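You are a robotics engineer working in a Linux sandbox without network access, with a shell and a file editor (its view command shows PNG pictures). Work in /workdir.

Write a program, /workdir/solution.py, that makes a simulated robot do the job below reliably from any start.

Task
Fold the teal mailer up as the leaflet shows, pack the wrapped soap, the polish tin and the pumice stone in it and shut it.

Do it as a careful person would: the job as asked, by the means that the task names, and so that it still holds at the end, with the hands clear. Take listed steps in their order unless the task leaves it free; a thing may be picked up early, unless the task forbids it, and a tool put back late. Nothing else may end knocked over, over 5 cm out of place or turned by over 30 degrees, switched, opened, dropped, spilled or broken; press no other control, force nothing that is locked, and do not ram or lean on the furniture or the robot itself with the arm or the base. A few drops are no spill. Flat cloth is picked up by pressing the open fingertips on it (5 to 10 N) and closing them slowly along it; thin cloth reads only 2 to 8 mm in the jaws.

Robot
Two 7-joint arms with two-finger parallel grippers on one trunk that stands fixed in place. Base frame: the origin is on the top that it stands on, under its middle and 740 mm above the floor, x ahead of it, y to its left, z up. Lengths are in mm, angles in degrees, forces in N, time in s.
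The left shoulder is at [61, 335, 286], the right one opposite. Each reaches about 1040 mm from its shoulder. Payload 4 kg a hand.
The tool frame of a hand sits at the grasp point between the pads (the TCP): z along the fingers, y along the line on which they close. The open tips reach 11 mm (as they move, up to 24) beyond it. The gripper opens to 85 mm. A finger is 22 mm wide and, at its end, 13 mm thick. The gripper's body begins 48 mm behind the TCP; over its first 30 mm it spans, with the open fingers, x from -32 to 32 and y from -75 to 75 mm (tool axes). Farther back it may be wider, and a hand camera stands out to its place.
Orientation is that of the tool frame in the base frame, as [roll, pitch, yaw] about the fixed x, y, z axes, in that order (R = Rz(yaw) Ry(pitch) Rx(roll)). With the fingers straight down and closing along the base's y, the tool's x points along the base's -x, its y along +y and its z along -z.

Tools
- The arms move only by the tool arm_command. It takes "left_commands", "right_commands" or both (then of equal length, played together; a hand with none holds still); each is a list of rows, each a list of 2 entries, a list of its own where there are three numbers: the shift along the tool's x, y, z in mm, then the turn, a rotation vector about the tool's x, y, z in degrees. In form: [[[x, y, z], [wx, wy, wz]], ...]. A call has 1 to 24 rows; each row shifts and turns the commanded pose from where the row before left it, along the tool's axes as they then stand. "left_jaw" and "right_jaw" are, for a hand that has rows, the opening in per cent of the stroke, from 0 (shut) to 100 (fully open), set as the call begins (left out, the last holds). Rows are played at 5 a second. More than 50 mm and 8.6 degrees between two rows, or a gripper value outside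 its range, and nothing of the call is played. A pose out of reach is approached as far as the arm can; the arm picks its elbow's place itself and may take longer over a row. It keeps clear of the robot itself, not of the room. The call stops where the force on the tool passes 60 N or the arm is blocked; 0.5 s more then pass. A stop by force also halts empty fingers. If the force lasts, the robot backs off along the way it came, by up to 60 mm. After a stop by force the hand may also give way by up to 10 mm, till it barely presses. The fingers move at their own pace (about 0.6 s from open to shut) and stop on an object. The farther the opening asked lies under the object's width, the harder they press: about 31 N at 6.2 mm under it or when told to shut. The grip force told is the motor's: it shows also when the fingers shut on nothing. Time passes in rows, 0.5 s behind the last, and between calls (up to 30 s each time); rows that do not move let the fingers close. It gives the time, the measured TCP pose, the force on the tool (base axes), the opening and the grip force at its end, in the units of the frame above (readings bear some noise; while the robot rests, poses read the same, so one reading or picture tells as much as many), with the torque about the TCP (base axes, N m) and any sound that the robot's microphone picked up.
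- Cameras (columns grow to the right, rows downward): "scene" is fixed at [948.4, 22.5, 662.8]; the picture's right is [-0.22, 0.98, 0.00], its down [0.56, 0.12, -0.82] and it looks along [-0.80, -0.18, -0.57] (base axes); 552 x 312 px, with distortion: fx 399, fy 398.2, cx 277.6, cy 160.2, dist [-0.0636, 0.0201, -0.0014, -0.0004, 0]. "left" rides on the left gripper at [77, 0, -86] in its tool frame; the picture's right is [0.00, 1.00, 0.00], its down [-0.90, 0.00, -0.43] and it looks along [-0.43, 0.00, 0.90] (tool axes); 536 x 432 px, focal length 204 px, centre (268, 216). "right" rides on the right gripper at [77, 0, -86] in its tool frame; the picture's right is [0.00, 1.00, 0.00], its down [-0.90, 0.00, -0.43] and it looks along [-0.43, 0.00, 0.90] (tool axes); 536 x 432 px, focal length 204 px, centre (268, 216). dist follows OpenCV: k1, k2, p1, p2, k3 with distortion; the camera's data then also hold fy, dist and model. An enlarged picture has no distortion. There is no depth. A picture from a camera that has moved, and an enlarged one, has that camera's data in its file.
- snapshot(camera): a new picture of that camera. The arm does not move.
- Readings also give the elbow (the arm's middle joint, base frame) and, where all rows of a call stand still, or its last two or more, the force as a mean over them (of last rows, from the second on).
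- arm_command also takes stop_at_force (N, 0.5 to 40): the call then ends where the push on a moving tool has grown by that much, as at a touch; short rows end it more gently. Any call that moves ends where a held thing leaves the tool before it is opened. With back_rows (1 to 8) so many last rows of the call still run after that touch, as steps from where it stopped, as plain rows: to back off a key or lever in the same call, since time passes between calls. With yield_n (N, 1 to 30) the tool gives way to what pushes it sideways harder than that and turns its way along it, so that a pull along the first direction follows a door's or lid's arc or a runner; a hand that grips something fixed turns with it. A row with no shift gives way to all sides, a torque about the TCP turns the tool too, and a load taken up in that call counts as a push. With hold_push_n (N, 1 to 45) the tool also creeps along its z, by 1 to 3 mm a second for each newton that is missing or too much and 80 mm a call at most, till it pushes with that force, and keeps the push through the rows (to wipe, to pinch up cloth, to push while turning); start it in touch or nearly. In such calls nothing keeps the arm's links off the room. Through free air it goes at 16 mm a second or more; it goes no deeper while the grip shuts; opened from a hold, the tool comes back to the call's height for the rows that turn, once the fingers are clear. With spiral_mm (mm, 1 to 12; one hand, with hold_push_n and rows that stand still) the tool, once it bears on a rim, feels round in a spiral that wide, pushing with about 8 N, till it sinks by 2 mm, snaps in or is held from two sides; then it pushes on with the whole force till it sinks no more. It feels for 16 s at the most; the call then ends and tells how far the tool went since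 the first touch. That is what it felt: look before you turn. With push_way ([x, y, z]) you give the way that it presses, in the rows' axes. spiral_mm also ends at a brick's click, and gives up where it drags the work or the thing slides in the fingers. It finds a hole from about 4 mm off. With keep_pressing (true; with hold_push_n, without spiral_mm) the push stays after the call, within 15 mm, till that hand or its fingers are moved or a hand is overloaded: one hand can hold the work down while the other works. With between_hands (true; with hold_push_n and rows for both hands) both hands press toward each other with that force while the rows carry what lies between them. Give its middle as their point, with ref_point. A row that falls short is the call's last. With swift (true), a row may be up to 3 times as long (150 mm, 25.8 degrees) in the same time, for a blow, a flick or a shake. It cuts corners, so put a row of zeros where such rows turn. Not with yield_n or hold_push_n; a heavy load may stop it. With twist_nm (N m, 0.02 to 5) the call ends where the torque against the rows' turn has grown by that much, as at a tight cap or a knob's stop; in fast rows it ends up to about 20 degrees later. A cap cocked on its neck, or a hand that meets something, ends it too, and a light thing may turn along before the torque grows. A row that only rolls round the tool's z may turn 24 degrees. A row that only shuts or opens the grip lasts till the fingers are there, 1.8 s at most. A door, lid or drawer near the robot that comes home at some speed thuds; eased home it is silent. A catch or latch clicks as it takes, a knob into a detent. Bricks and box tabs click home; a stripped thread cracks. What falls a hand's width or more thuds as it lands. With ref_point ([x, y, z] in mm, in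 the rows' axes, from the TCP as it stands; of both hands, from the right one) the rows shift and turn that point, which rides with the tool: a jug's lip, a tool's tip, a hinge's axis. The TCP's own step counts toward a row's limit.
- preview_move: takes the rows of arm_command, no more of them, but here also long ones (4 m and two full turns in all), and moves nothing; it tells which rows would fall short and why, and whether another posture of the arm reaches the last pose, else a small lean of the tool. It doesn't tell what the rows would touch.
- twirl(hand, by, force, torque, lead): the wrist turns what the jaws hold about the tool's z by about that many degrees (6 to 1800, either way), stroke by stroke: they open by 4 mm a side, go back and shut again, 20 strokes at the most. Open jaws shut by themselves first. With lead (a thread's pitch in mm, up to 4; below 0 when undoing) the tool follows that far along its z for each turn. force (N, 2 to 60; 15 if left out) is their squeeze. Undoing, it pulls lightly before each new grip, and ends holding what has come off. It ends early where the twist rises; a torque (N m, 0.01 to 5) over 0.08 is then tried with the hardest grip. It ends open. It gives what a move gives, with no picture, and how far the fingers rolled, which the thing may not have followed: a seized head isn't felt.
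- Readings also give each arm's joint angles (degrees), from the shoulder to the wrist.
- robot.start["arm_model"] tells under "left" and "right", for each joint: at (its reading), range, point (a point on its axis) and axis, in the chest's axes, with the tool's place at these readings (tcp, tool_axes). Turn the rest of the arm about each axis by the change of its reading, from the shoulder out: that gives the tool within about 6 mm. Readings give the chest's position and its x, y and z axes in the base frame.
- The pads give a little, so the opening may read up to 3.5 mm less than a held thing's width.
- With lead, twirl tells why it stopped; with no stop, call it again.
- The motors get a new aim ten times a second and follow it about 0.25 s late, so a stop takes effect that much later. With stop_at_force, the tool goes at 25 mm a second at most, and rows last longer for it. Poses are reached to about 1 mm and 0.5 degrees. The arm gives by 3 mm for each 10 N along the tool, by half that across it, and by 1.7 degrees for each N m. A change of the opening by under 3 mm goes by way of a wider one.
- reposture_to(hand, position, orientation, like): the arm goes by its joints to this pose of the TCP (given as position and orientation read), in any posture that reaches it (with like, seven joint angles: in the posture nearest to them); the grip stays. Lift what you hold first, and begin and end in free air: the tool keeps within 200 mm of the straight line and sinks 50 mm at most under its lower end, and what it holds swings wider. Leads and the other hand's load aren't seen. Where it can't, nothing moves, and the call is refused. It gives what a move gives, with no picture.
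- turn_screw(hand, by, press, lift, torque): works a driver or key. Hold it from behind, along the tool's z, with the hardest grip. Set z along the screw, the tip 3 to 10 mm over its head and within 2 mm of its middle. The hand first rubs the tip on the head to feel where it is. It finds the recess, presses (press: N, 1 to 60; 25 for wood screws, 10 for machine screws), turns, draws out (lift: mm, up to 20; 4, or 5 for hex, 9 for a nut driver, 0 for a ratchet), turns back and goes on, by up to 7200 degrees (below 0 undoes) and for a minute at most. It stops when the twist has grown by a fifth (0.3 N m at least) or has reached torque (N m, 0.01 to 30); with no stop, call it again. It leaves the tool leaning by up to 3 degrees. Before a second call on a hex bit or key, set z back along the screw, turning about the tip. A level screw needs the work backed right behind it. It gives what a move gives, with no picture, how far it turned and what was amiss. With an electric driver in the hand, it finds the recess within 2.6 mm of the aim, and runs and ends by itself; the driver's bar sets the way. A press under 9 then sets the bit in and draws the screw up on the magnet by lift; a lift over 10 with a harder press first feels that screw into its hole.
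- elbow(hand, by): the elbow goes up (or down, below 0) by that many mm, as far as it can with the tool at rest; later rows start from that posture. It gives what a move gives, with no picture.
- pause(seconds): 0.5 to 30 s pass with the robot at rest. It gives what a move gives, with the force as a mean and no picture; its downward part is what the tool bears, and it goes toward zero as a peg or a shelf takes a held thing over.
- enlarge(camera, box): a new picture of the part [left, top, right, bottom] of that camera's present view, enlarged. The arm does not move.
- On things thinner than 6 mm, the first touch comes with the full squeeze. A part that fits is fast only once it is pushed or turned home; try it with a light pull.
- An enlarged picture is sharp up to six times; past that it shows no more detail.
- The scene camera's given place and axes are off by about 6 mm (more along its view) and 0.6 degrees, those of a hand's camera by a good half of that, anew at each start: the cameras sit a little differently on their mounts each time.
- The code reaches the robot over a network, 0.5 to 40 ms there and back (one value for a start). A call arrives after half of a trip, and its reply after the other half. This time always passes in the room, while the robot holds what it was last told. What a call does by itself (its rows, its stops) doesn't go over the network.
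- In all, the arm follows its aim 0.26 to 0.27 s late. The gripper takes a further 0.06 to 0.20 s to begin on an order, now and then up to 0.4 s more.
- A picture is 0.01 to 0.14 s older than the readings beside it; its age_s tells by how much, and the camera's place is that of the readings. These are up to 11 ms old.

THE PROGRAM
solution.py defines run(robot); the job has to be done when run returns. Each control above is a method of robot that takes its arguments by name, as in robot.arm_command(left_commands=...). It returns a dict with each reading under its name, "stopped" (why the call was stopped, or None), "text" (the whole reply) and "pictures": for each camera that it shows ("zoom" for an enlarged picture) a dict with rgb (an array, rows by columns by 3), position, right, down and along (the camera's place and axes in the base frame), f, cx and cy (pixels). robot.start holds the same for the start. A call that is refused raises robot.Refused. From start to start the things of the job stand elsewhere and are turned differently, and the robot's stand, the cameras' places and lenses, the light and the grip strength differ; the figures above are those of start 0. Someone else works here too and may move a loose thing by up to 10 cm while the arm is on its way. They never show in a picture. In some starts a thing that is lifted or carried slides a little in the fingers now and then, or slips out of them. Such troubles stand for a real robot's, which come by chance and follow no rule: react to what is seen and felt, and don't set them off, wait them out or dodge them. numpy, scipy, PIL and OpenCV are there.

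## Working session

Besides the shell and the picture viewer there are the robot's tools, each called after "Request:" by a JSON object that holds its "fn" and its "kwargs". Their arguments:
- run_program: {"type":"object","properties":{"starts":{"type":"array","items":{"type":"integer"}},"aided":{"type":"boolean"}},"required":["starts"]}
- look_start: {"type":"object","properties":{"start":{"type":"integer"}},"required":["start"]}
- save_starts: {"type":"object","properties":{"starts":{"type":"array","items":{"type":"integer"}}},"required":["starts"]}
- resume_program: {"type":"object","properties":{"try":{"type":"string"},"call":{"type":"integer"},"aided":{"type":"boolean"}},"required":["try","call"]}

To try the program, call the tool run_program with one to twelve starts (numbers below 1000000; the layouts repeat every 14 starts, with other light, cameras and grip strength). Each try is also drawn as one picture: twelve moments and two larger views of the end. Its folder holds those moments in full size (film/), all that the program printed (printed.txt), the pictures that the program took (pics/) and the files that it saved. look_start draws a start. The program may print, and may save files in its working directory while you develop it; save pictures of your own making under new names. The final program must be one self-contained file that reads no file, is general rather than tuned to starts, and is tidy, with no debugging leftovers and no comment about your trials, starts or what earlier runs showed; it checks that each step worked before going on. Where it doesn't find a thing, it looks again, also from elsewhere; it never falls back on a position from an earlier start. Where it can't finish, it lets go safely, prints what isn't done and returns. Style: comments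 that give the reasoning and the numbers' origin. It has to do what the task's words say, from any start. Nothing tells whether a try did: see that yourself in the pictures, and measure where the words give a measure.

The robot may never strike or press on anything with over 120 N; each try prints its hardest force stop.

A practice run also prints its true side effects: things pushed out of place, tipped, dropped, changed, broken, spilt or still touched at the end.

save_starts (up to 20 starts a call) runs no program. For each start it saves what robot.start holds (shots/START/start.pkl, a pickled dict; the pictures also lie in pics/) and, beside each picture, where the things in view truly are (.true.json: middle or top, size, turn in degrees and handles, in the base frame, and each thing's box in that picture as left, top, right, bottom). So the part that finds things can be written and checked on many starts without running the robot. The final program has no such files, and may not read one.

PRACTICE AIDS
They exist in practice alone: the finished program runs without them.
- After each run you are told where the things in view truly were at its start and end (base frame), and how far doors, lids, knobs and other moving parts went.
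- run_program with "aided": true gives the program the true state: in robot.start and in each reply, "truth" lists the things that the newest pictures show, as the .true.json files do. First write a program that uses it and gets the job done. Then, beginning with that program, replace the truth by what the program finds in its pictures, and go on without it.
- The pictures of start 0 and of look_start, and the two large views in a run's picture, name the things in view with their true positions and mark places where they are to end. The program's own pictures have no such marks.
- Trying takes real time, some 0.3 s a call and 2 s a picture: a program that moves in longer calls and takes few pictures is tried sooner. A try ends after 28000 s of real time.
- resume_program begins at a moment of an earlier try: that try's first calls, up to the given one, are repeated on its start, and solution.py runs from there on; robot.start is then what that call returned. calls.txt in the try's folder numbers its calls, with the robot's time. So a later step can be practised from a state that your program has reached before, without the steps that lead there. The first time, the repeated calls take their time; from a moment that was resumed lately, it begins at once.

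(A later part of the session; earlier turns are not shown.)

```bash
cd /workdir && cat s/handle.py
```

```text
# ---------------------------------------------------------- holding and moving
def moved(frame, by):
    return shifted(frame[0], np.asarray(by, float)), *frame[1:]


def presses(rise=45, **choices):
    """Holds with the shut fingers standing on flat card; the hand comes from `rise` mm above."""
    def frames(c):
        R = tool(c.camera, c.forward, c.side)
        on = tips_at((c.u, c.v, 3 - (SHUT @ R.T)[:, 2].min()), R, 0), 0, {}
        return [moved(on, rise * Z), on]
    return options(frames, lambda c: (abs(c.forward) + abs(c.side)) / 100, lambda c: c, thickness=[0], **choices)


def astride(c):
    """The frames that take a standing wall between the fingers, 35 mm deep."""
    R = tool(c.camera, c.forward, c.side)
    on = tips_at((c.u, c.v, 26 + 11 * abs(R[2, 0])), R, c.thickness)
    return [(shifted(on, -55 * R[:, 2]), 60, {}), (on, 60, {}), (on, c.thickness, {})]


def pinches(sides=(), frames=astride):
    """Holds on the front wall, and on the finished side walls."""
    def some(**choices):
        return options(frames, lambda c: (abs(c.forward) + abs(c.side)) / 100, lambda c: c, **choices)
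    return (some(u=(-70, -35, 35, 70), v=[-56.5], camera=(0, 180), forward=[0], side=(0, -15, 15, -30, 30), thickness=[3])
            + some(u=[s * 100.3 for s in sides], v=(0, -20), camera=[-90], forward=(0, 15, 30), side=[0], thickness=[10]))


# How the hand may lean along a thing that it takes, and across it. Only the first three fit into the mailer.
LEANS = [(pitch, roll) for roll in (0, -12, 12) for pitch in (0, -15, 15, -30, 30, -42, 42)]


def grasp(lean, width):
    """In a thing's own frame: the fingers across it, their lowest corner 4 mm over the bench once they are shut on it."""
    R = tool(0, *lean[::-1])
    lowest_corner = 9 - 11 * abs(R[2, 0]) - width / 2 * abs(R[2, 1])
    return shifted(tips_at((0, 0, 9), R, width), R[:, 2] * (lowest_corner - 4) / -R[2, 2])


class Handler(Watch):
    """Takes holds, and moves the mailer and the goods about."""

    def __init__(self, rig):
        super().__init__(rig)
        self.load, self.attempted, self.packed = None, None, {}

    def follow(self, hand, frames, mm, deg=3, **how):
        return self.rig.move({hand: [self.M.pose(frame[0]) for frame in frames]}, mm, deg, **how)

    def ease(self, hand, frames, mm, deg=3, **how):
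        """Follows frames that fold card. A crease takes under 5 N, so that a greater push means a jam."""
        if not self.follow(hand, frames, mm, deg, stop_at_force=22, **how):
            raise Failed("the card jams")

    def sides(self):
        return [s for s in (1, -1) if ("inner", s) in self.locked]

    def let_go(self, *hands):
        for hand in hands:
            grip, self.grips[hand] = self.grips[hand], None
            if grip and grip.thickness:
                self.rig.bear(hand, 0)
                self.rig.jaws(hand, 44, 2)
                self.rig.shift(hand, -60 * self.rig.aim[hand][1][:, 2], mm=20)
                if "front" not in self.locked:
                    self.folds["front"] = 82
            elif grip:
                self.rig.shift(hand, 45 * Z, mm=15)
            if grip:
                self.rig.trail[hand] = []

    def approach(self, hand, poses, width=None):
        """Takes a hand to the first of some poses, with the other one out of their way unless it holds the mailer."""
        if self.grips[other(hand)]:
            return self.travel(hand, poses, width)
        known = list(self.dead_ends)
        try:
            self.make_way(other(hand), poses)
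            self.travel(hand, poses, width)
        except NoWay:
            self.dead_ends = known
            with contextlib.suppress(NoWay):
                self.make_way(other(hand), poses, room=330)
            self.travel(hand, poses, width)

    def hover(self, hand, option):
        """Brings a hand to an option's first frame and looks from there. False if the mailer is not where it was."""
        before = self.M
        self.approach(hand, option.poses(before), option.frames[0][1])
        self.look(hand)
        return before.off(self.M.row)[0] < 14

    def take(self, hand, option):
        """Takes an option's hold, unless the hand has it."""
        rig, grip = self.rig, option.grip
        if self.grips[hand] != grip:
            self.let_go(hand)
            if not self.hover(hand, option):
                return False
            self.grips[hand] = grip
            self.follow(hand, option.frames[:1] + [moved(option.frames[1], 15 * Z)] * (not grip.thickness), 20)
            self.follow(hand, option.frames[1:2], 15 if grip.thickness else 6)
            if grip.thickness:
                rig.jaws(hand, 0, 4)
                self.folds["front"] = 90
        if grip.thickness and not 0.45 * grip.thickness < rig.width(hand) < grip.thickness + 2.5:
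            raise Failed("the wall is not between the fingers")
        return True

    def route(self, goal, wish):
        """The first leg of the best way for the mailer to a place, if any: cost, places, hand and hold. Another hand may do the second."""
        rest, flat = card(self.folds), self.folds.get("front", 0) < 45
        holds = presses(u=(-60, 0, 60), v=[0], camera=(0, -90, 180, 90), forward=(0, 25), side=(-25, 0, 25)) if flat else pinches(self.sides())
        holds = [o for o in holds if gap(o.frames[-1][0], hull(60)[FINGERS:], rest) > 3]

        def hindrance(places):
            margins = self.card_margins(places, rest)
            return np.where((margins < np.minimum(0, margins[0] - 2)).any(0), PRICE, 0).sum()

        def leg(start, end):
            places = start.toward(end)
            costs = np.array([self.rate(o, places).max(1) + (start is self.M) * self.regrasp(o)[:, 0]
                              - 0.25 * np.array([end is goal and wish == (hand, o.grip) for hand in HANDS]) for o in holds])
            k, h = np.unravel_index(costs.argmin(), costs.shape)
            return SimpleNamespace(cost=costs[k, h] + hindrance(places), places=places, hand=HANDS[h], hold=holds[k])

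        best = leg(self.M, goal)
        if best.cost > 1.2:
            places = self.places()[0]
            places = places[np.minimum(self.M.off(places), goal.off(places)) > 45]
            stops = (Frame(*row) for row in places[np.argsort(self.M.off(places) + goal.off(places))][:1500:3])
            stops = (stop for stop in stops if hindrance(self.M.toward(stop)) + hindrance(stop.toward(goal)) < best.cost - 0.5)
            for stop in itertools.islice(stops, 25):
                first = leg(self.M, stop)
                first.cost += 0.5 + leg(stop, goal).cost if first.cost < best.cost else 0
                best = min(best, first, key=lambda way: way.cost)
        return best if best.cost < np.inf else None

    def bring(self, leg):
        rig, hand, goal = self.rig, leg.hand, Frame(*leg.places[-1])
        self.let_go(other(hand))
        if not self.take(hand, leg.hold):
            return
        if leg.hold.grip.thickness:
            rig.bear(hand, 0)
            held = self.M.local(rig.aim[hand])
            path = [shifted(Frame(*row).pose(held), 3 * Z) for row in self.M.toward(goal)] + [goal.pose(held)]
        else:  # Flat card follows the fingers that press on it by a good half of their way.
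            rig.bear(hand, 30)
            path = [shifted(rig.aim[hand], (goal.c - self.M.c) * 1.7)]
        self.make_way(other(hand), path)
        rig.move({hand: path}, 14, 3)
        self.M = goal
        if not leg.hold.grip.thickness:
            self.let_go(hand)
        self.look(hand)

    def hold(self, hand, option, force):
        """Takes a hold and bears down on it. False if the mailer is not where it was."""
        taken = self.take(hand, option)
        if taken:
            self.rig.bear(hand, force)
        return taken

    def prepare(self, works, holds=(), force=15, **how):
        """Plans a step, clears its place, brings the mailer there and holds it. Gives the working hand, which is ready, and its choice."""
        shunned = []
        for turn in range(16):
            plan = self.choose(works, holds, reluctance=0.1 * turn, shunned=shunned, **how)
            hand, holder = plan.hand, other(plan.hand)
            used = [spread(plan.place.row, points)[0] for points in (plan.moving, plan.work.cloud, *([plan.hold.cloud] if holds else []))]
            leg = None if plan.place is self.M else self.route(plan.place, (hand, plan.work.grip) if plan.work.grip else (holder, holds and plan.hold.grip))
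            if leg:
                used += list(spread(np.vstack([leg.places[1:], plan.place.row]), lowest(card(self.folds))))
            margins = dict(zip(OBSTACLES, self.margins(np.vstack(used))))
            blocking = min(THINGS, key=margins.get)
            with contextlib.suppress(NoWay):
                if not leg and plan.place is not self.M:
                    shunned.append(plan.place)
                elif margins[blocking] < -2:
                    shunned += [] if self.set_aside(blocking, np.vstack(used)) else [plan.place]
                elif leg:
                    self.bring(leg)
                else:
                    self.attempted = plan.work.choice
                    self.let_go(*[h for h, option in ((hand, plan.work), (holder, plan.hold)) if not option or option.grip != self.grips[h]])
                    if not holds or (self.hold(hand, plan.work, 0) and self.hold(holder, plan.hold, force) if plan.work.grip
                                     else self.hold(holder, plan.hold, force) and self.hover(hand, plan.work)):
                        return hand, plan.work.choice
        raise Failed("the mailer does not come to rest at a good place")

    # ---- the goods
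    def holds(self, point):
        return len(self.sides()) == 2 and all(abs(self.M.inv(point)[:2]) < (95, 55))

    def note(self, name, frame):
        """What lies in the mailer is noted in its frame, and goes along with it."""
        self.packed.pop(name, None)
        if frame and self.holds(frame.c):
            self.packed[name] = Frame(*self.M.inv(frame.c)[:2], frame.yaw - self.M.yaw)
        super().note(name, None if name in self.packed else frame)

    def where(self, name):
        lying = self.packed.get(name)
        return Frame(*self.M.out(lying.c)[:2], self.M.yaw + lying.yaw) if lying else self.things[name]

    def picks(self, name, lean):
        """The way to take a thing with the hand at that lean, and the turns of its frame that look the same."""
        length, width, _ = THINGS[name]
        on = shifted(grasp(lean, width), 7 * Z * (name in self.packed)), width + (12 if name in self.packed else 17), {}
        return Option([moved(on, 95 * Z), on], abs(lean[0]) / 70 + abs(lean[1]) / 15), table([0], [0], range(0, 360, 180 if length > width else 30))

    def best_picks(self, name):
        """For each lean, the cost for each hand and the frame that goes with it."""
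        frame, cardboard, found = self.where(name), self.M.out(card(self.folds)), {}
        self.mark(name, 999)
        for lean in LEANS:
            option, turns = self.picks(name, lean)
            places = frame.row + turns
            costs = self.rate(option, places) + [shortfall(gap(option.poses(Frame(*row))[1], hull(option.frames[1][1])[FINGERS:], cardboard) - 2, 15)
                                                 for row in places]
            found[lean] = costs.min(1), [Frame(*row) for row in places[costs.argmin(1)]]
        self.note(name, frame)
        return found

    def spot(self, name, views, centre, far, height=0):
        """Looks for a thing within `far` mm of a point."""
        boxed = far < 40 and self.holds(centre)
        for view in views * boxed:  # what the walls hide is not missing
            walls = [self.M.out(corners) for panel, corners in zip(PANELS, folded(CORNERS, self.folds)) if panel in self.locked]
            view.open *= view.shadow(walls) == 0
        looks = [likeness(view, name, self.tints, boxed) for view in views]
        frame, score = find(views, looks, name, Chart(centre, far + 64, 4), self.near & (size(BENCH.xy - centre[:2]) < far), height + 3 * boxed)
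        if score > 0.35:
            self.note(name, frame)
        return score > 0.35

    def pick(self, name, hand, lean):
        """Takes up a thing. False if it has been moved so far that this has to be planned anew."""
        rig, (length, width, _), option = self.rig, THINGS[name], self.picks(name, lean)[0]
        aimed = self.best_picks(name)[lean][1][HANDS.index(hand)]
        self.let_go(*HANDS)
        self.approach(hand, option.poses(aimed), option.frames[0][1])
        for height, far in ((35, 140), (0, 30)):
            if not self.spot(name, [self.snap(hand), self.zoom(aimed.c, 150)], aimed.c, far):  # glare may blind one camera
                self.seek(name)
                return False
            seen = self.where(name)
            seen = Frame(*seen.c[:2], aimed.yaw + (length > width) * wrap(2 * (seen.yaw - aimed.yaw)) / 2)
            if aimed.off(seen.row)[0] > 40:
                return False
            aimed, pose = seen, option.poses(seen)[1]
            rig.move({hand: [shifted(pose, Z * max(height, 22))]}, 20)
        if not rig.move({hand: [pose]}, 5, stop_at_force=10):
            raise Failed(f"the fingers came down on something at the {name}")
        rig.jaws(hand, 0, 4)
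        self.note(name, None)
        rig.loaded, self.load = hand, (name, aimed, option)
        rig.shift(hand, 40 * Z, mm=12)
        self.check_load(name)
        return True

    def carries(self, name):
        return -7 < self.rig.width(self.rig.loaded) - THINGS[name][1] < 5

    def slid(self, name, view, lean):
        """How far a held thing is from where it was to be gripped. Its near end shows against the teal floor under it."""
        (p, R), (q, Q) = self.rig.pose(self.rig.loaded), grasp(lean, THINGS[name][1])
        middle, along, steps = p - R @ Q.T @ q, R @ Q[0], np.arange(-22, 23)
        teal = sample(view.vote, view.project(middle + np.outer(THINGS[name][0] / 2 + steps, along))[None])[0] > 0
        return along * steps[teal.argmax()] * (teal[-1] and not teal[0])

    def check_load(self, name):
        if not self.carries(name):
            raise Failed(f"the {name} is not between the fingers")

    def unload(self):
        """After a failure: puts a held thing back where it was taken. One that has slipped out is looked for under the hand."""
        rig, hand, (name, frame, option) = self.rig, self.rig.loaded, self.load
        try:
            self.check_load(name)
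            self.put(name, hand, option, frame)
        except Failed:
            if self.carries(name):
                raise
            rig.loaded = None
            self.note(name, Frame(*rig.aim[hand][0][:2], frame.yaw))
            self.seek(name)

    def put(self, name, hand, option, frame):
        poses = option.poses(frame)
        self.approach(hand, poses)
        self.set_down(name, hand, poses[1])
        self.note(name, frame)
        self.rig.move({hand: poses[:1]}, 20)

    def set_down(self, name, hand, pose, spare=12):
        """Lowers a held thing till it touches, at most `spare` mm above its pose, and lets go. Gives that height."""
        rig = self.rig
        if not rig.move({hand: [shifted(pose, spare * Z)]}, 10, stop_at_force=6):
            raise Failed(f"the {name} comes down on something")
        self.check_load(name)
        rig.move({hand: [pose]}, 4, stop_at_force=6)
        rig.jaws(hand, THINGS[name][1] + 8)
        rig.loaded = None
        self.note(name, Frame(*pose[0][:2], bearing(np.cross(pose[1][:, 1], Z))))
        return max(0, rig.aim[hand][0][2] - pose[0][2])

    def seek(self, name):
        """Looks for a thing from all round its last place."""
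        centre = self.where(name).c
        if not self.spot(name, self.round_trip(centre, 260), centre, 400):
            raise Failed(f"the {name} is not to be found")

    def free_spots(self, name, used):
        """Places for a thing on the bare bench, what they cost, and what nearness to the points that are `used` adds to that."""
        frame, (length, width, _) = self.where(name), THINGS[name]
        roomy = ndimage.distance_transform_edt(self.bare & self.near) * BENCH.step > length / 2
        places = (lifted(BENCH.xy[::5, ::5][roomy[::5, ::5]], 0)[:, None] + table([0], [0], range(0, 360, 45))).reshape(-1, 3)
        around = spread(places, lifted(np.vstack([outline(name) * (1, k) for k in (0, 1, 1 + 50 / width)]), 5))  # with room for the fingers
        self.mark(name, 999)
        margins = self.margins(around)
        costs = shortfall(margins[:, -len(THINGS):].min(1), 30) + crowding(margins) + size(places[:, :2] - frame.c[:2]) / 800
        costs += shortfall(cKDTree(self.M.out(lowest(card(self.folds)))[:, :2]).query(around[..., :2])[0].min(1) - 8, 30)
        costs += 3 * ramp(places[:, 0], 100, 0) * (places[:, 1] * self.M.c[1] > 0) * (abs(places[:, 1]) < 335)  # the lid will bar the way there
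        places, around, costs = (values[costs < 6] for values in (places, around, costs))
        takes = self.rate(self.picks(name, LEANS[0])[0], places)
        self.note(name, frame)
        away = cKDTree(used[used[:, 2] < 28, :2]).query(around[:, :2 * len(outline(name)), :2])[0].min(1)
        # A spot that is still in the way serves to pass the thing on to the other hand.
        return places, costs + np.minimum(takes.min(0) + shortfall(away - 10, 130), 4 + takes.max(0) + self.awkward(name))

    def awkward(self, name):
        """No cost if one of the hands has trouble taking a thing, else an endless one."""
        return 0 if np.min([costs for costs, _ in self.best_picks(name).values()], 0).max() > 1.2 else np.inf

    def set_aside(self, name, used):
        """Moves a thing out of the way. False if there is no spot for it."""
        picks, (places, base) = self.best_picks(name), self.free_spots(name, used)
        costs = np.array([self.rate(self.picks(name, lean)[0], places) + picks[lean][0][:, None] + base for lean in LEANS])
        if costs.min(initial=np.inf) == np.inf:
            return False
        k, h, _ = np.unravel_index(costs.argmin(), costs.shape)
        option = self.picks(name, LEANS[k])[0]
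        if not self.pick(name, HANDS[h], LEANS[k]):
            return True
        for _ in range(5):
            with contextlib.suppress(NoWay):
                self.put(name, HANDS[h], option, Frame(*places[(self.rate(option, places)[h] + base).argmin()]))
                return True
        raise Failed(f"the {name} can't be set aside")
```

```bash
cd /workdir && cat s/rig.py; sed -n 276,284p s/steps.py
```

```text
# ----------------------------------------------------------------- the arms
UPPER_ARM, FOREARM, WRIST = 421, 314, 310  # shoulder to elbow to wrist to TCP, from the arm model
MAST_PLATE = np.array([(-30, 75, -30, 30, 50, 95)])  # a camera mast has its foot at the origin; this juts out of it


def from_mast(points):
    """The level distance from the mast's middle, which leans back. Nothing may get behind it."""
    return np.hypot(np.maximum(0, points[..., 0] + 20 + 0.13 * points[..., 2]), points[..., 1])


def joints(shoulder, p, R):
    """Elbow and wrist for tool poses, with the elbow at its highest."""
    wrist = p - WRIST * R[..., 2]
    span, ahead = size(wrist - shoulder)[..., None], unit(wrist - shoulder)
    along = np.minimum(UPPER_ARM, (UPPER_ARM ** 2 - FOREARM ** 2 + span ** 2) / (2 * span))
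    up = np.sqrt(np.maximum(0, UPPER_ARM ** 2 - along ** 2))
    return shoulder + along * ahead + up * unit(Z - ahead * ahead[..., 2:]), wrist


def links(shoulder, p, R):
    """Points along the middle of the arm, from the shoulder to the gripper's body."""
    chain = np.broadcast_arrays(shoulder, *joints(shoulder, p, R), p - 150 * R[..., 2])
    return np.concatenate([np.linspace(a, b, n, axis=-2) for a, b, n in zip(chain, chain[1:], (9, 8, 4))], -2)


def posture(shoulder, p, R):
    """The wrist's distance from the shoulder, its bend, and its roll from where the camera is on the outside of that bend."""
    elbow, wrist = joints(shoulder, p, R)
    span, fore = size(wrist - shoulder), unit(wrist - elbow)
    outside = fore + 0.15 * (wrist - shoulder) * (1, 1, 0) / span[..., None]
    x, y = ((outside * R[..., i]).sum(-1) for i in (0, 1))
    return span, np.degrees(np.arccos(np.clip((fore * R[..., 2]).sum(-1), -1, 1))), np.degrees(np.arctan2(y, x))


def slack(shoulder, p, R):
    """How far poses are from the arm's limits, in mm or about half degrees; below 0 out of reach.

    The elbow's stop keeps the wrist 245 mm from the shoulder, the wrist bends by 117 degrees and rolls by 175."""
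    span, bend, roll = posture(shoulder, p, R)
    return np.minimum(np.minimum(span - 258, 722 - span), np.minimum(2 * (110 - bend), 165 - abs(roll)))


def tube(a, b, radius):
    across = np.linalg.svd([b - a])[2][1:]
    return (np.linspace(a, b, 12)[:, None] + radius * np.array([heading(t)[:2] for t in range(0, 360, 30)]) @ across).reshape(-1, 3)


def between(start, path, mm, deg):
    """Poses along a path, no more than so many mm and degrees apart."""
    (p, R), out = start, []
    for q, Q in path:
        turn = Rotation.from_matrix(R.T @ Q).as_rotvec()
        n = max(1, int(np.ceil(max(size(q - p) / mm, np.degrees(size(turn)) / deg) - 1e-6)))
        shares = np.arange(1, n + 1)[:, None] / n
        out += zip(p + (q - p) * shares, R @ Rotation.from_rotvec(turn * shares).as_matrix())
        p, R = q, Q
    return out


def as_rows(start, poses):
    return [[(R.T @ (q - p)).tolist(), Rotation.from_matrix(R.T @ Q).as_rotvec(degrees=True).tolist()]
            for (p, R), (q, Q) in zip([start] + poses, poses)]


class Rig:
    """The robot, driven by poses in the base frame.

    `aim` is the pose that each hand was last told, `trail` its way since it was last in free air, and
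    `loaded` the hand with one of the goods."""

    def __init__(self, robot):
        self.robot, self.now, self.heard, self.loaded = robot, robot.start, "", None
        self.chest = np.array(robot.start["chest axes"], float), np.array(robot.start["chest position"], float)
        self.shoulder = {}
        for hand in HANDS:
            points = self.chain(hand)[0]
            self.shoulder[hand] = np.array([*points[0, :2], points[1, 2]])
        self.aim = {hand: self.pose(hand) for hand in HANDS}
        self.trail = {hand: [] for hand in HANDS}

    def pose(self, hand):
        turn = Rotation.from_euler("xyz", self.now[hand + "_orientation"], degrees=True)
        return np.array(self.now[hand + "_position"], float), turn.as_matrix()

    def force(self, hand):
        return np.array(self.now[hand + "_ft_force"], float)

    def width(self, hand):
        return float(np.clip(self.now[hand + "_width"], 0, 85))

    def chain(self, hand):
        """Where the joints are now, and their axes."""
        model = self.robot.start["arm_model"][hand]
        R, t, points, axes = self.chest[0].T, self.chest[1], [], []
        for point, axis, turn in zip(model["point"], model["axis"], np.subtract(self.now[hand + "_joint angles"], model["at"])):
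            points.append(R @ point + t)
            axes.append(R @ axis)
            R = R @ rot(axis, turn)
            t = points[-1] - R @ point
        return np.array(points), np.array(axes)

    def parts(self, camera):
        """The robot as that camera may see it: convex clouds of points."""
        parts = [tube(Z * 0, Z * 55, 52), tube(np.array([-25, 0, 55]), np.array([-115, 0, 700]), 30), *points_on(MAST_PLATE)]
        for hand in HANDS:
            (p, R), boxes, points = self.pose(hand), hull(self.width(hand)), self.chain(hand)[0]
            spine = [self.shoulder[hand] * (1, 1, 0), self.shoulder[hand], points[3], points[5], p - 150 * R[:, 2]]
            parts += [tube(a, b, 52) for a, b in zip(spine, spine[1:3 if hand == camera else 5])]
            parts += list(points_on(boxes[:-5 if hand == camera else -1]) @ R.T + p)
        return parts

    def call(self, name, **arguments):
        try:
            self.now = {**self.now, **getattr(self.robot, name)(**arguments)}
        except self.robot.Refused as refusal:
            raise Failed(f"the robot refused: {refusal}") from refusal
        self.heard += self.now["text"]
        return self.now

    def move(self, paths, mm=45, deg=8, jaws=None, **options):
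        """Follows a path with one hand or both; `jaws` are openings in mm. False if it ended at an awaited touch."""
        poses = {hand: between(self.aim[hand], path, mm, deg) for hand, path in paths.items()}
        count = max(map(len, poses.values()))
        poses = {hand: p + p[-1:] * (count - len(p)) for hand, p in poses.items()}
        jaws = {hand + "_jaw": float(np.clip(width / 0.85, 0, 100)) for hand, width in (jaws or {}).items()}
        for first in range(0, count, 24):
            part = {hand: p[first:first + 24] for hand, p in poses.items()}
            rows = {hand + "_commands": as_rows(self.aim[hand], p) for hand, p in part.items()}
            stopped = self.call("arm_command", **rows, **jaws, **options)["stopped"]
            played = int(stopped.split("row ")[1].split()[0]) - 1 if stopped and "row " in stopped else 24
            for hand, p in part.items():
                self.aim[hand] = p[-1]
                self.trail[hand] += p[:played]
            if stopped or "out of reach" in self.now["text"]:
                idle = {hand: [self.aim[hand]] for hand in HANDS if hand not in paths}
                self.aim = {hand: self.pose(hand) for hand in HANDS}  # a stop also ends the other hand's push
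                if stopped and "held thing" in stopped and self.loaded not in paths:
                    # Spread fingers that come off the card read like a grip that lets go. Grips on card are checked by their width.
                    if idle:
                        self.move(idle, 5)
                    return self.move({hand: p[min(count - 1, first + played):] for hand, p in poses.items()}, mm, deg, **options)
                if stopped and "held thing" not in stopped and "stop_at_force" in options:
                    return False
                raise Failed(stopped or "a pose was out of reach")
            jaws = {}
        return True

    def shift(self, hand, by, **options):
        return self.move({hand: [shifted(self.aim[hand], by)]}, **options)

    def jaws(self, hand, width, rows=3):
        self.move({hand: [self.aim[hand]] * rows}, jaws={hand: width})

    def bear(self, hand, force):
        """Lowers or lifts a hand till it bears down with that force; the arm gives 0.3 mm a newton. Gives the way that it took."""
        way = 0 * Z
        for _ in range(8):
            missing = force - self.force(hand)[2]
            if abs(missing) < 3:
                return way
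            step = -Z * np.clip(missing, -30, 30) * 0.28
            self.shift(hand, step)
            way = way + step
        if force > 5 and self.force(hand)[2] < force / 2:
            raise Failed("there is nothing to bear on")
        return way

    def reaches(self, hand, path):
        """Asks the robot whether its arm can follow a path from where it is."""
        poses = between(self.aim[hand], path, 1000, 100)
        poses = [poses[i] for i in np.unique(np.linspace(0, len(poses) - 1, 24).round().astype(int))]
        try:
            return "fall short" not in self.robot.preview_move(**{hand + "_commands": as_rows(self.aim[hand], poses)})["text"]
        except self.robot.Refused:
            return False

    def settle(self, hand):
        """In free air: takes out what a stop has left between the aim and the real pose."""
        goal = self.aim[hand]
        for _ in range(3):
            p, R = self.pose(hand)
            if size(p - goal[0]) < 2.2 and Rotation.from_matrix(R.T @ goal[1]).magnitude() < np.radians(1.1):
                return
            if size(self.force(hand)) > 12:
                break
            self.aim[hand] = p, R
            self.move({hand: [goal]})
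        raise Failed("the arm was held up on its way")

    def unwind(self):
        """Turns the hands till their last joints are in the middle of their range."""
        paths = {}
        for hand, (p, R) in self.aim.items():
            needed = -self.now[hand + "_joint angles"][6] * np.sign(self.chain(hand)[1][6, 2])
            turn = needed + wrap(bearing(p - self.shoulder[hand]) - bearing(R[:, 0]) - needed)
            paths[hand] = [(p, rot(Z, turn * i / 4) @ R) for i in range(1, 5)]
        self.move(paths)
        for hand in HANDS:
            self.straighten(hand)

    def flipped(self, hand):
        """A wrist that has been straight may come out of it bent the wrong way, with the forearm half turned."""
        turn, bend = self.now[hand + "_joint angles"][4:6]
        return abs(turn) > 110 or bend < -15

    def straighten(self, hand):
        """Long moves twist the upper arm and let the elbow sink. Lifts it; high up, also undoes half turns of the arm."""
        if abs(self.now[hand + "_joint angles"][2]) > 12:
            self.call("elbow", hand=hand, by=300)
        turn, bend, twist, elbow, forearm, wrist, roll = self.now[hand + "_joint angles"]
        if (abs(twist) > 50 or self.flipped(hand)) and self.aim[hand][0][2] > 240:
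            with contextlib.suppress(Failed):
                self.call("reposture_to", hand=hand, position=self.now[hand + "_position"], orientation=self.now[hand + "_orientation"],
                          like=[wrap(turn - twist), abs(bend), 0, elbow, 0, abs(wrist), wrap(roll + forearm)])
            self.aim[hand] = self.pose(hand)
        self.folds.update({outer: 90, top: 81, inner: 99, ("front ear", s): 90, ("back ear", s): 90, "front": 90})
        self.locked |= {*strip, ("front ear", s), ("back ear", s), "front"}

    def lay_in(self, name, s):
        """The goods lie side by side across the floor. The hand can't get near a side wall, so it sets them down farther in."""
        rig, width = self.rig, THINGS[name][1]

        def frames(c, off=0):
            u = s * (51 - width / 2) if s else 2
```

```bash
cd /workdir && cat s/plan.py s/watch.py
```

```text
# ----------------------------------------------------------------- planning
# What hands and card keep clear of: its height, how much it leans away, the least margin, the margin beyond that which
# costs nothing, and the cost of coming closer than the least. The neighbours' boards are low, but rods up to 150 mm
# stand on them. Goods that are in the way can be set aside.
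OBSTACLES = {
    "feet": (350, 0, 8, 25, np.inf), "mast": (900, 0, 8, 25, np.inf), "mast's foot": (95, 0, 5, 20, np.inf),
    "leaflets": (900, 0.4, 5, 20, np.inf), "boards": (35, 0, 3, 15, np.inf), "rods": (165, 0, 0, 25, 1.5),
    **{name: (18, 0, 3, 12, 1.2) for name in THINGS},
}
TOP, LEAN, LEAST, AMPLE, PRICE = np.array(list(OBSTACLES.values()), np.float32).T
LOAD = np.array([(-50, 50, -30, 30, -5, 45)])  # any of the goods in the jaws, as a box in the tool frame


def shortfall(margin, ample):
    """The cost of a margin: none if it is ample, 1 at 0, endless below."""
    return np.where(margin < 0, np.inf, np.maximum(0, 1 - margin / ample) ** 2)


def crowding(margins):
    return np.where(margins < 0, PRICE, np.minimum(PRICE / 2, 1) * np.maximum(0, 1 - margins / AMPLE) ** 2).sum(-1)


def lowest(points):
    """All obstacles stand on the bench, so that only the lowest point over each spot counts."""
    return thinned(points[np.argsort(points[:, 2])], (10, 10, 1e4))


def stacked(poses):
    return np.array([p for p, _ in poses]), np.array([R for _, R in poses])


def arm_gap(a, b):
    """The distance between the middles of two arms, less their 50 mm radius. The grippers are left to hand_gap."""
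    apart = size(a[..., :, None, :] - b[..., None, :, :])
    apart[..., -3:, -3:] = np.inf
    return apart.min((-1, -2)) - 100


def hand_gap(a, a_width, b, b_width):
    if size((a[0] - 80 * a[1][:, 2]) - (b[0] - 80 * b[1][:, 2])) > 290:
        return 30
    return min(gap(a, hull(a_width), skin(b, b_width)), gap(b, hull(b_width), skin(a, a_width)))


class Option:
    """One way for a hand to do a step. Each frame is a pose on the work, the opening, and the folds that it makes.

    The first frame is in free air. `grip` names the hold that the option takes, if any."""

    def __init__(self, frames, cost=0, choice=None, grip=None):
        self.frames, self.cost, self.choice, self.grip = frames, np.full(2, 1.0) * cost, choice, grip
        self.p, self.R = stacked([frame[0] for frame in frames])

    def cloud(self):
        return lowest(np.vstack([skin(pose, width) for pose, width, _ in self.frames]))

    def at(self, places):
        return spread(places, self.p), spins(places)[:, None] @ self.R

    def poses(self, frame):
        return [frame.pose(pose) for pose, _, _ in self.frames]


def options(frames, cost, grip=lambda c: None, **choices):
    """An option for each combination of the choices; its frames, cost and grip are functions of the combination."""
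    combinations = [SimpleNamespace(**dict(zip(choices, values))) for values in itertools.product(*choices.values())]
    return [Option(frames(c), cost(c), c, grip(c)) for c in combinations]


class Space:
    """What stands where, and which places, poses and paths have room."""

    def __init__(self, rig):
        self.rig, self.M, self.folds, self.things = rig, None, {}, {}
        self.grips, self.tried, self.dead_ends = dict.fromkeys(HANDS), [], []
        self.normal, self.edge, self.bare = U, np.inf, None
        self.beside = np.full(BENCH.shape + (len(OBSTACLES),), 999, np.float32)
        plate = np.maximum(MAST_PLATE[0, 0:4:2] - BENCH.xy, BENCH.xy - MAST_PLATE[0, 1:4:2]).max(-1)
        self.mark("feet", np.min([size(BENCH.xy - s[:2]) for s in rig.shoulder.values()], 0) - 50)
        self.mark("mast", from_mast(lifted(BENCH.xy, 50)) - 22)
        self.mark("mast's foot", np.minimum(size(BENCH.xy) - 52, plate))
        # Until the bench has been looked at, the hands stay high and ahead.
        self.mark("leaflets", BENCH.xy[..., 0] - 170)
        self.mark("rods", -1)

    def mark(self, name, distance):
        self.beside[..., list(OBSTACLES).index(name)] = distance

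    def note(self, name, frame):
        """Notes where one of the goods lies on the bench; None while it doesn't."""
        self.things[name] = frame
        self.mark(name, footprint(name, frame.inv(lifted(BENCH.xy, 0))) if frame else 999)

    def depth(self, points):
        """How far in from the bench's edge."""
        return self.edge - points[..., :2] @ self.normal[:2]

    def margins(self, points):
        z = np.float32(points[..., 2:])
        return np.maximum(BENCH.read(self.beside, points) + z * LEAN, z - TOP).min(-2, initial=999) - LEAST

    def card_margins(self, places, points):
        flat, raised = (self.margins(spread(places, lowest(points[(points[:, 2] < 6) == low]))) for low in (True, False))
        flat[:, :3] = np.maximum(flat[:, :3], AMPLE[:3] / 2)  # flat card slides under the robot's feet
        return np.minimum(flat, raised)

    def arm(self, hand, p, R):
        return links(self.rig.shoulder[hand], p, R)

    def arm_margins(self, hand, p, R):
        """From the arm's limits, between its links and the mast, and from the sector behind its shoulder."""
        shoulder = self.rig.shoulder[hand]
        outward = np.degrees(np.arctan2((p[..., 1] - shoulder[1]) * np.sign(shoulder[1]), p[..., 0] - shoulder[0]))
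        return np.stack([slack(shoulder, p, R), from_mast(self.arm(hand, p, R)).min(-1) - 78, 4 * (118 - abs(outward - 12))], -1)

    def rate(self, option, places):
        """What an option costs each hand at each place, from the arm's limits, from what stands around, and from ways not found."""
        p, R = option.at(places)
        costs = np.array([shortfall(self.arm_margins(hand, p, R).min(1), 30).sum(1) for hand in HANDS])
        some = np.isfinite(costs).any(0)
        costs[:, some] += crowding(self.margins(spread(places[some], option.cloud)))
        for hand, (q, Q) in self.dead_ends:  # a degree counts like 2 mm
            costs[HANDS.index(hand)] += 2.5 * ramp(size(p[:, 0] - q) + 80 * size(size(R[:, 0] - Q)), 170, 50)
        return costs + option.cost[:, None]

    def regrasp(self, option):
        return np.array([0.25 * bool(option.grip and option.grip != self.grips[hand]) for hand in HANDS])[:, None]

    def places(self):
        """Where the mailer may be brought, cheapest first, with the cost of that. The flat blank can't be turned."""
        if self.folds.get("front", 0) < 45:
            places = self.M.row + table(range(-150, 151, 15), range(-150, 151, 15), [0])
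            costs = 0.8 + self.M.off(places) / 200
        else:
            depth, along, turn = table(range(20, 220, 13), range(-480, 481, 24), range(-60, 61, 15)).T
            centres = np.outer(self.edge - depth, self.normal) + np.outer(along, np.cross(Z, self.normal))
            places = np.column_stack([centres[:, :2], bearing(self.normal) + 90 + turn])
            costs = 0.35 + self.M.off(places) / 700
        return places[np.argsort(costs)], np.sort(costs)

    def choose(self, works, holds, give=5, overhang=0, shared=None, spacing=np.inf, reluctance=0, shunned=()):
        """The cheapest place of the mailer, hand, working option and holding option.

        The hand's body may push flaps aside by `give` mm, and the floor may jut over the bench's edge by `overhang`.
        The hold lasts for the first `shared` frames; the hands should be within `spacing` of each other in u.
        Any move of the mailer costs `reluctance` more, and so does the neighbourhood of the `shunned` places."""
        rest = card(self.folds)
        moved = [state[size(state - rest) > 4] for state in (card({**self.folds, **folds}) for _, _, folds in works[0].frames)]
        moving, held = thinned(np.vstack(moved), 6), thinned(np.vstack([rest, *moved[:shared]]), 6)

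        @functools.cache
        def fitting(option):
            """What it costs on the card itself."""
            if option in works:
                margin = min(gap(pose, hull(width)[FINGERS:], card({**self.folds, **folds})) for pose, width, folds in option.frames) + give - 1.5
                cost = 4 - margin / 2 if -1.5 * give < margin < 0 else shortfall(margin, 5 + give)  # at need, flaps give farther
                return cost + 0.5 * self.tried.count(option.choice)
            return shortfall(gap(option.frames[-1][0], hull(option.frames[-1][1])[FINGERS:], held) - 1.5, 5)

        @functools.cache
        def together(work, hold):
            least = 30
            for pose, width, _ in sorted(work.frames[:shared], key=lambda frame: size(frame[0][0] - hold.p[-1]))[:5]:
                least = min(least, hand_gap(pose, width, *hold.frames[-1][:2])) if least > 6 else least
            return shortfall(least - 6, 20) + ((work.p[0, 0] - hold.p[-1, 0]) / spacing) ** 2

        def rated(group, places, limit):
            costs = np.full((len(group), 2, len(places)), np.inf)
            for i, option in enumerate(group):
                if option.cost.min() < limit:
                    costs[i] = self.rate(option, places) + self.regrasp(option)
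                    costs[i] += fitting(option) if costs[i].min() < limit else np.inf
            return costs

        best = SimpleNamespace(cost=np.inf)
        cheapest = sum(min(option.cost.min() for option in group) for group in (works, holds) if group)
        places, moves = self.places()
        batches = [(self.M.row, np.zeros(1))] + [(places[i:i + 400], moves[i:i + 400] + reluctance) for i in range(0, len(places), 400)]
        for places, base in batches:
            if base[0] + cheapest > best.cost - 0.15:
                break
            stays, support = base[0] == 0, self.depth(spread(places, CORNERS["floor"])).min(1) + overhang - 8
            base = base + shortfall(support, 14) + crowding(self.card_margins(places, moving if stays else np.vstack([rest, moving])))
            base += sum(2 * ramp(place.off(places), 140, 40) for place in shunned)
            places, base = (values[base + cheapest < best.cost] for values in (places, base))
            if not len(places):
                continue
            limit = best.cost - base.min()
            work_costs = rated(works, places, limit) + base
            hold_costs = rated(holds, places, best.cost - work_costs.min())[:, ::-1] if holds and work_costs.min() < best.cost else 0 * base[None, None]
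            bounds = work_costs.min(0) + hold_costs.min(0)
            for h, i in zip(*np.unravel_index(np.argsort(bounds, None)[:40], bounds.shape)):
                if bounds[h, i] >= best.cost:
                    break
                hand, place = HANDS[h], self.M if stays else Frame(*places[i])
                if not holds:
                    best = SimpleNamespace(cost=bounds[h, i], place=place, hand=hand, work=works[work_costs[:, h, i].argmin()], hold=None)
                    break
                costs = work_costs[:, h, i, None] + hold_costs[:, h, i]
                for w, k in zip(*np.unravel_index(np.argsort(costs, None)[:300], costs.shape)):
                    if costs[w, k] >= best.cost:
                        break
                    cost = costs[w, k] + together(works[w], holds[k])
                    if cost < best.cost:
                        mine, theirs = self.arm(hand, *works[w].at(place.row)), self.arm(other(hand), *holds[k].at(place.row))
                        crossed = (theirs[0, -1, -1, 1] - mine[0, :shared, -1, 1]) * (1, -1)[h]
                        cost += shortfall(arm_gap(mine[0, :shared], theirs[0, -1]).min() - 10, 50) + max(0, crossed.max()) / 70
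                    if cost < best.cost:
                        best = SimpleNamespace(cost=cost, place=place, hand=hand, work=works[w], hold=holds[k])
        if best.cost == np.inf:
            raise Failed("there is no room for it")
        best.moving = moving
        return best

    def free(self, hand, path, width, care):
        """Whether a hand gets along a path with that share of its margins. Near the ends it may be as close to things as it is there."""
        rig, partner = self.rig, other(hand)
        poses = [rig.aim[hand]] + between(rig.aim[hand], path, 30, 10)
        p, R = stacked(poses)
        boxes = np.vstack([hull(width), LOAD]) if rig.loaded == hand else hull(width)
        points = np.vstack([skin_at(round(width)), *points_on(boxes[-1:])])

        def kept(margins, ample):
            margins = np.reshape(margins, (len(p), -1))
            near = [margins[end] - 2 + np.maximum(0, size(p - p[end]) - 100)[:, None] / 4 for end in (0, -1)]
            return (margins >= np.minimum(ample * care, np.minimum(*near))).all()

        if not (kept(self.arm_margins(hand, p, R), 5) and kept(self.margins(points @ R.transpose(0, 2, 1) + p[:, None]), 12)
                and kept(arm_gap(self.arm(hand, p, R), self.arm(partner, *rig.aim[partner])), 15)
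                and (rig.loaded != hand or kept(self.depth(p), 25))):
            return False
        cardboard = self.M.out(card(self.folds)) if self.M else np.zeros((0, 3))
        return kept([(gap(pose, boxes, cardboard), hand_gap(pose, width, rig.aim[partner], rig.width(partner))) for pose in poses], 15)

    def ways(self, hand, goal):
        """Paths to a pose: draw back, swing round the shoulder at some height with the wrist rolling evenly, come in."""
        shoulder = self.rig.shoulder[hand]

        def raised(pose, height, backward):
            way = -pose[1][:, 2] if backward else Z
            return shifted(pose, way * max(0, height - pose[0][2]) / way[2])

        def polar(p, R):
            return np.array([bearing(p - shoulder), size((p - shoulder)[:2]), p[2], posture(shoulder, p, R)[2], *R[:, 2]])

        def from_polar(around, far, z, roll, *down):
            p, across = shoulder * (1, 1, 0) + heading(around) * far + Z * z, unit(np.cross(V, down))
            R = np.column_stack([across, np.cross(unit(down), across), unit(down)])
            return p, R @ rot(Z, posture(shoulder, p, R)[2] - roll)

        yield [goal]
        for bulge, height, back, into in itertools.product((0, 80, -70, 170), (130, 190, 250, 320), (1, 0), (1, 0)):
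            a, b = raised(self.rig.aim[hand], height, back), raised(goal, height, into)
            if not bulge:
                yield [a, b, goal]
            swing = np.linspace(polar(*a), polar(*b), 7)
            swing[:, 1] += bulge * sn(np.linspace(0, 180, 7))
            yield [a, *(from_polar(*row) for row in swing[1:-1]), b, goal]

    def travel(self, hand, poses, width=None):
        """Takes a hand through free air to the first of some poses, in a posture from which it can follow the rest."""
        rig, jaws = self.rig, None if width is None else {hand: width}
        up = [shifted(rig.aim[hand], Z * max(0, 270 - rig.aim[hand][0][2]))]
        if rig.flipped(hand) and self.free(hand, up, rig.width(hand), 0.3) and rig.reaches(hand, up):
            rig.move({hand: up})
            rig.straighten(hand)
        paths = (path for care in (1, 0.3) for path in self.ways(hand, poses[0]) if self.free(hand, path, rig.width(hand) if width is None else width, care))
        path = next((path for path in itertools.islice(paths, 4) if rig.reaches(hand, path[:-1] or path)), [])
        if path[:-1]:
            rig.move({hand: path[:-1]}, jaws=jaws)
            rig.straighten(hand)
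        if not (path and rig.reaches(hand, poses)):
            self.dead_ends.append((hand, poses[0]))
            raise NoWay(f"the {hand} hand finds no way")
        rig.move({hand: poses[:1]}, jaws=jaws)
        rig.settle(hand)
        rig.straighten(hand)
        rig.trail[hand] = [poses[0]]

    def go_to_best(self, hand, places, height, costs):
        """Takes a hand, upright and at that height, to the cheapest of some places that it finds a way to."""
        upright = Option([((Z * height, tool(0)), 85, {})])
        for _ in range(4):
            totals = costs + self.rate(upright, places)[HANDS.index(hand)]
            with contextlib.suppress(NoWay):
                if totals.min() < np.inf:
                    return self.travel(hand, upright.poses(Frame(*places[totals.argmin()])))
        raise NoWay(f"the {hand} hand finds no free place")

    def make_way(self, hand, poses, room=190):
        """Parks a hand, unless it is clear of the poses that the other one is about to take."""
        rig, partner = self.rig, other(hand)
        p, R = stacked([rig.aim[partner]] + between(rig.aim[partner], poses, 60, 30))
        theirs = cKDTree(np.vstack([p, *self.arm(partner, p, R)]))

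        def distance(p, R):
            return theirs.query(np.concatenate([p[:, None], self.arm(hand, p, R)[:, 4:]], 1))[0].min(1)

        if distance(*stacked([rig.aim[hand]]))[0] > room and rig.aim[hand][0][2] > 100:
            return
        around, far, turn = table(range(-75, 76, 15), (370, 440, 510), (-60, 0, 60)).T
        places = np.column_stack([rig.shoulder[hand][:2] + np.column_stack([far * cs(around), far * sn(around)]), around + turn])
        p = lifted(places[:, :2], 270)
        costs = 6 * np.maximum(0, 1 - distance(p, spins(places) @ tool(0)) / (room + 70))
        costs += (size(p - rig.aim[hand][0]) + abs(wrap(places[:, 2] - bearing(rig.aim[hand][1][:, 0])))) / 900
        if self.M:  # out of the scene camera's way
            sight = cKDTree(np.linspace(self.M.c, rig.robot.start["pictures"]["scene"]["position"], 30))
            costs += 0.6 * np.maximum(0, 1 - sight.query(p + 80 * Z)[0] / 220)
        self.go_to_best(hand, places, 270, costs)


# ------------------------------------------------------------------ looking
class Watch(Space):
    """Keeps what is known of the mailer and the goods up to date."""

    def __init__(self, rig):
        super().__init__(rig)
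        self.mounts, self.tints, self.views = {camera: np.zeros(6) for camera in (*HANDS, "scene")}, {}, []
        self.scene, self.near, self.locked = self.view("scene", rig.robot.start["pictures"]["scene"]), None, set()

    def view(self, camera, picture):
        return View(camera, picture, self.mounts[camera], self.rig.parts(camera))

    def snap(self, camera):
        return self.view(camera, self.rig.robot.snapshot(camera=camera)["pictures"][camera])

    def zoom(self, point, mm):
        """The scene camera's picture of so many mm round a point."""
        shape = np.array(self.scene.teal.shape[::-1])
        half = np.minimum(shape / 2, shape / shape[1] * mm * self.scene.f[0] / max(1, self.scene.depth(point)))
        middle = np.clip(self.scene.project(point), half, shape - half)
        box = np.concatenate([middle - half, middle + half]).astype(int).tolist()
        return self.view("scene", self.rig.robot.enlarge(camera="scene", box=box)["pictures"]["zoom"])

    def peer(self, hand, target, turn, height):
        """A picture of a point, from as near as the hand gets to that side of it (0 is the far one)."""
        azimuth = bearing(target - self.rig.shoulder[hand]) + turn
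        ideal = Frame(*(target + heading(azimuth) * (height - 130) / 2)[:2], azimuth)
        places = ideal.row + table(range(-300, 301, 30), range(-300, 301, 30), (-20, 0, 20))
        costs = ideal.off(places) / 200
        best = Frame(*places[(costs + self.rate(Option([((Z * height, tool(0)), 85, {})]), places)[HANDS.index(hand)]).argmin()])
        self.make_way(other(hand), [best.pose((Z * height, tool(0)))])
        self.go_to_best(hand, places, height, costs)
        return self.snap(hand)

    def round_trip(self, target, height):
        """Pictures of a point from three sides by each hand, and from the scene camera."""
        views = []
        for hand, turn in itertools.product(HANDS, (80, 0, -80)):
            with contextlib.suppress(Failed):
                views.append(self.peer(hand, target, turn * (1 if hand == "left" else -1), height + abs(turn) * 0.7))
        return views + [self.snap("scene")]

    def survey(self):
        """Finds the blank, calibrates the cameras on it, and charts the bench and the goods."""
        def most_teal():
            teal = ndimage.uniform_filter(blend(self.views, [view.teal for view in self.views], BENCH, 0)[0], 260 // BENCH.step)
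            teal[BENCH.xy[..., 0] < 60] = 0  # the leaflet, which is teal too, stands behind the mast
            return lifted(BENCH.xy.reshape(-1, 2)[teal.argmax()] if teal.max() > 0.1 else (300, 0), 0)

        self.views += [self.snap(camera) for camera in self.mounts]
        self.rig.unwind()
        self.views += self.round_trip(most_teal(), 205)
        # The cameras' tolerances are the robot's data: along the view they are worse.
        mounts = [(mount, np.array([6, 6, 10, 0.6, 0.6, 0.6]) * (1 if camera == "scene" else 0.6)) for camera, mount in self.mounts.items()]
        M, _, share = fit(self.views[-7:], search(self.views[-7:], most_teal(), {}, 130, range(0, 360, 10))[0], {}, 12, mounts=mounts)
        if share < 0.7:
            self.views = []
            raise Failed("the flat blank was not found")
        self.M = M
        self.tints = {camera: bench_tint([view for view in self.views if view.camera == camera], M) for camera in self.mounts}
        self.normal, self.edge, self.bare, taken = bench_layout(self.views, self.tints, M)
        # The goods lie within reach of the blank. The leaflets stand in a row, 482 mm from the edge.
        self.near = (size(BENCH.xy - M.c[:2]) < 560) & (self.depth(BENCH.xy) > 15) & (self.depth(BENCH.xy) < 465)
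        for name in THINGS:
            self.note(name, find(self.views, [likeness(view, name, self.tints) for view in self.views], name, BENCH, self.near)[0])
            its = footprint(name, self.things[name].inv(lifted(BENCH.xy, 0))) < 24
            taken, self.bare = taken & ~its, self.bare | its
        # A neighbour's board reaches to the back of the bench, also where the arms hide it.
        along = ((BENCH.xy @ np.cross(Z, self.normal)[:2] + 1200) / 6).astype(int)
        taken = ndimage.binary_opening(taken) & (self.depth(BENCH.xy) < 450)
        taken |= (np.bincount(along.ravel(), taken.ravel()) > 20)[along] & (self.depth(BENCH.xy) > 0)
        for name in ("boards", "rods"):
            self.mark(name, ndimage.distance_transform_edt(~taken) * BENCH.step - 2)
        self.mark("leaflets", 482 - self.depth(BENCH.xy))
        self.bare &= ~taken

    def look(self, *hands, states=({},)):
        """Fits the mailer to new pictures. `states` are the folds that it may have by now, the expected ones first."""
        self.views = [self.snap(hand) for hand in hands] + [self.zoom(self.M.out((0, 40, 30)), 250)]
        self.rig.trail.update({hand: [self.rig.aim[hand]] for hand in hands})
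        expected = {**self.folds, **states[0]}

        def fitted(M, doubt):
            folds = likeliest(self.views, M, expected, states)
            return fit(self.views, M, folds, doubt, {name: 4 for name in folds if name not in self.locked})

        (M, folds, share), loose = fitted(self.M, 4), not any(self.grips.values())
        if share < 0.65 and loose:  # it may have been moved, by up to 100 mm
            elsewhere = fitted(search(self.views, self.M.c, expected, 132, self.M.yaw + np.arange(-40, 41, 8))[0], 8)
            M, folds, share = elsewhere if elsewhere[2] > share + 0.1 else (M, folds, share)
        if self.M.off(M.row)[0] > 8:  # the folds were judged from the wrong place
            M, folds, share = fitted(M, 3)
        self.share = share
        if share < (0.5 if loose else 0.35):
            raise Failed("the mailer is not to be made out")
        self.M, self.folds = M, folds

    def reassess(self):
        """After a failure the mailer may lie elsewhere, and any flap may stand at any angle. Looks from all round."""
        views, folds, angles = self.round_trip(self.M.out((0, 40, 0)), 260), self.folds, range(-35, 106, 7)
        changes = [[{"back": a, "lid": b} for a in angles[5:] for b in angles], [{"front": a} for a in angles[5:]], [{"tuck": a} for a in angles]]
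        for s in (1, -1):
            changes.append([{("outer", s): a, ("top", s): b, ("inner", s): b} for a in angles[5:-2] for b in angles[5:-2:2]])
            changes += [[{(flap, s): a} for a in angles] for flap in ("wing", "back ear", "front ear")]
        guess = search(views, self.M.c, folds, 132, self.M.yaw + np.arange(-40, 41, 8))[0]
        M = min((fit(views, frame, folds, 8)[0] for frame in (self.M, guess)), key=lambda frame: mismatch(views, frame, folds))
        for count in (2, len(changes)):  # the large panels first
            for states in changes[:count]:
                if not self.locked & set(states[0]):
                    folds = likeliest(views, M, folds, [{}, *states], 1)
            M, folds, share = fit(views, M, folds, 6, {name: 5 for name in folds if name not in self.locked})
        self.share = share
        if share > 0.4:
            self.views, self.M, self.folds = views, M, folds
```

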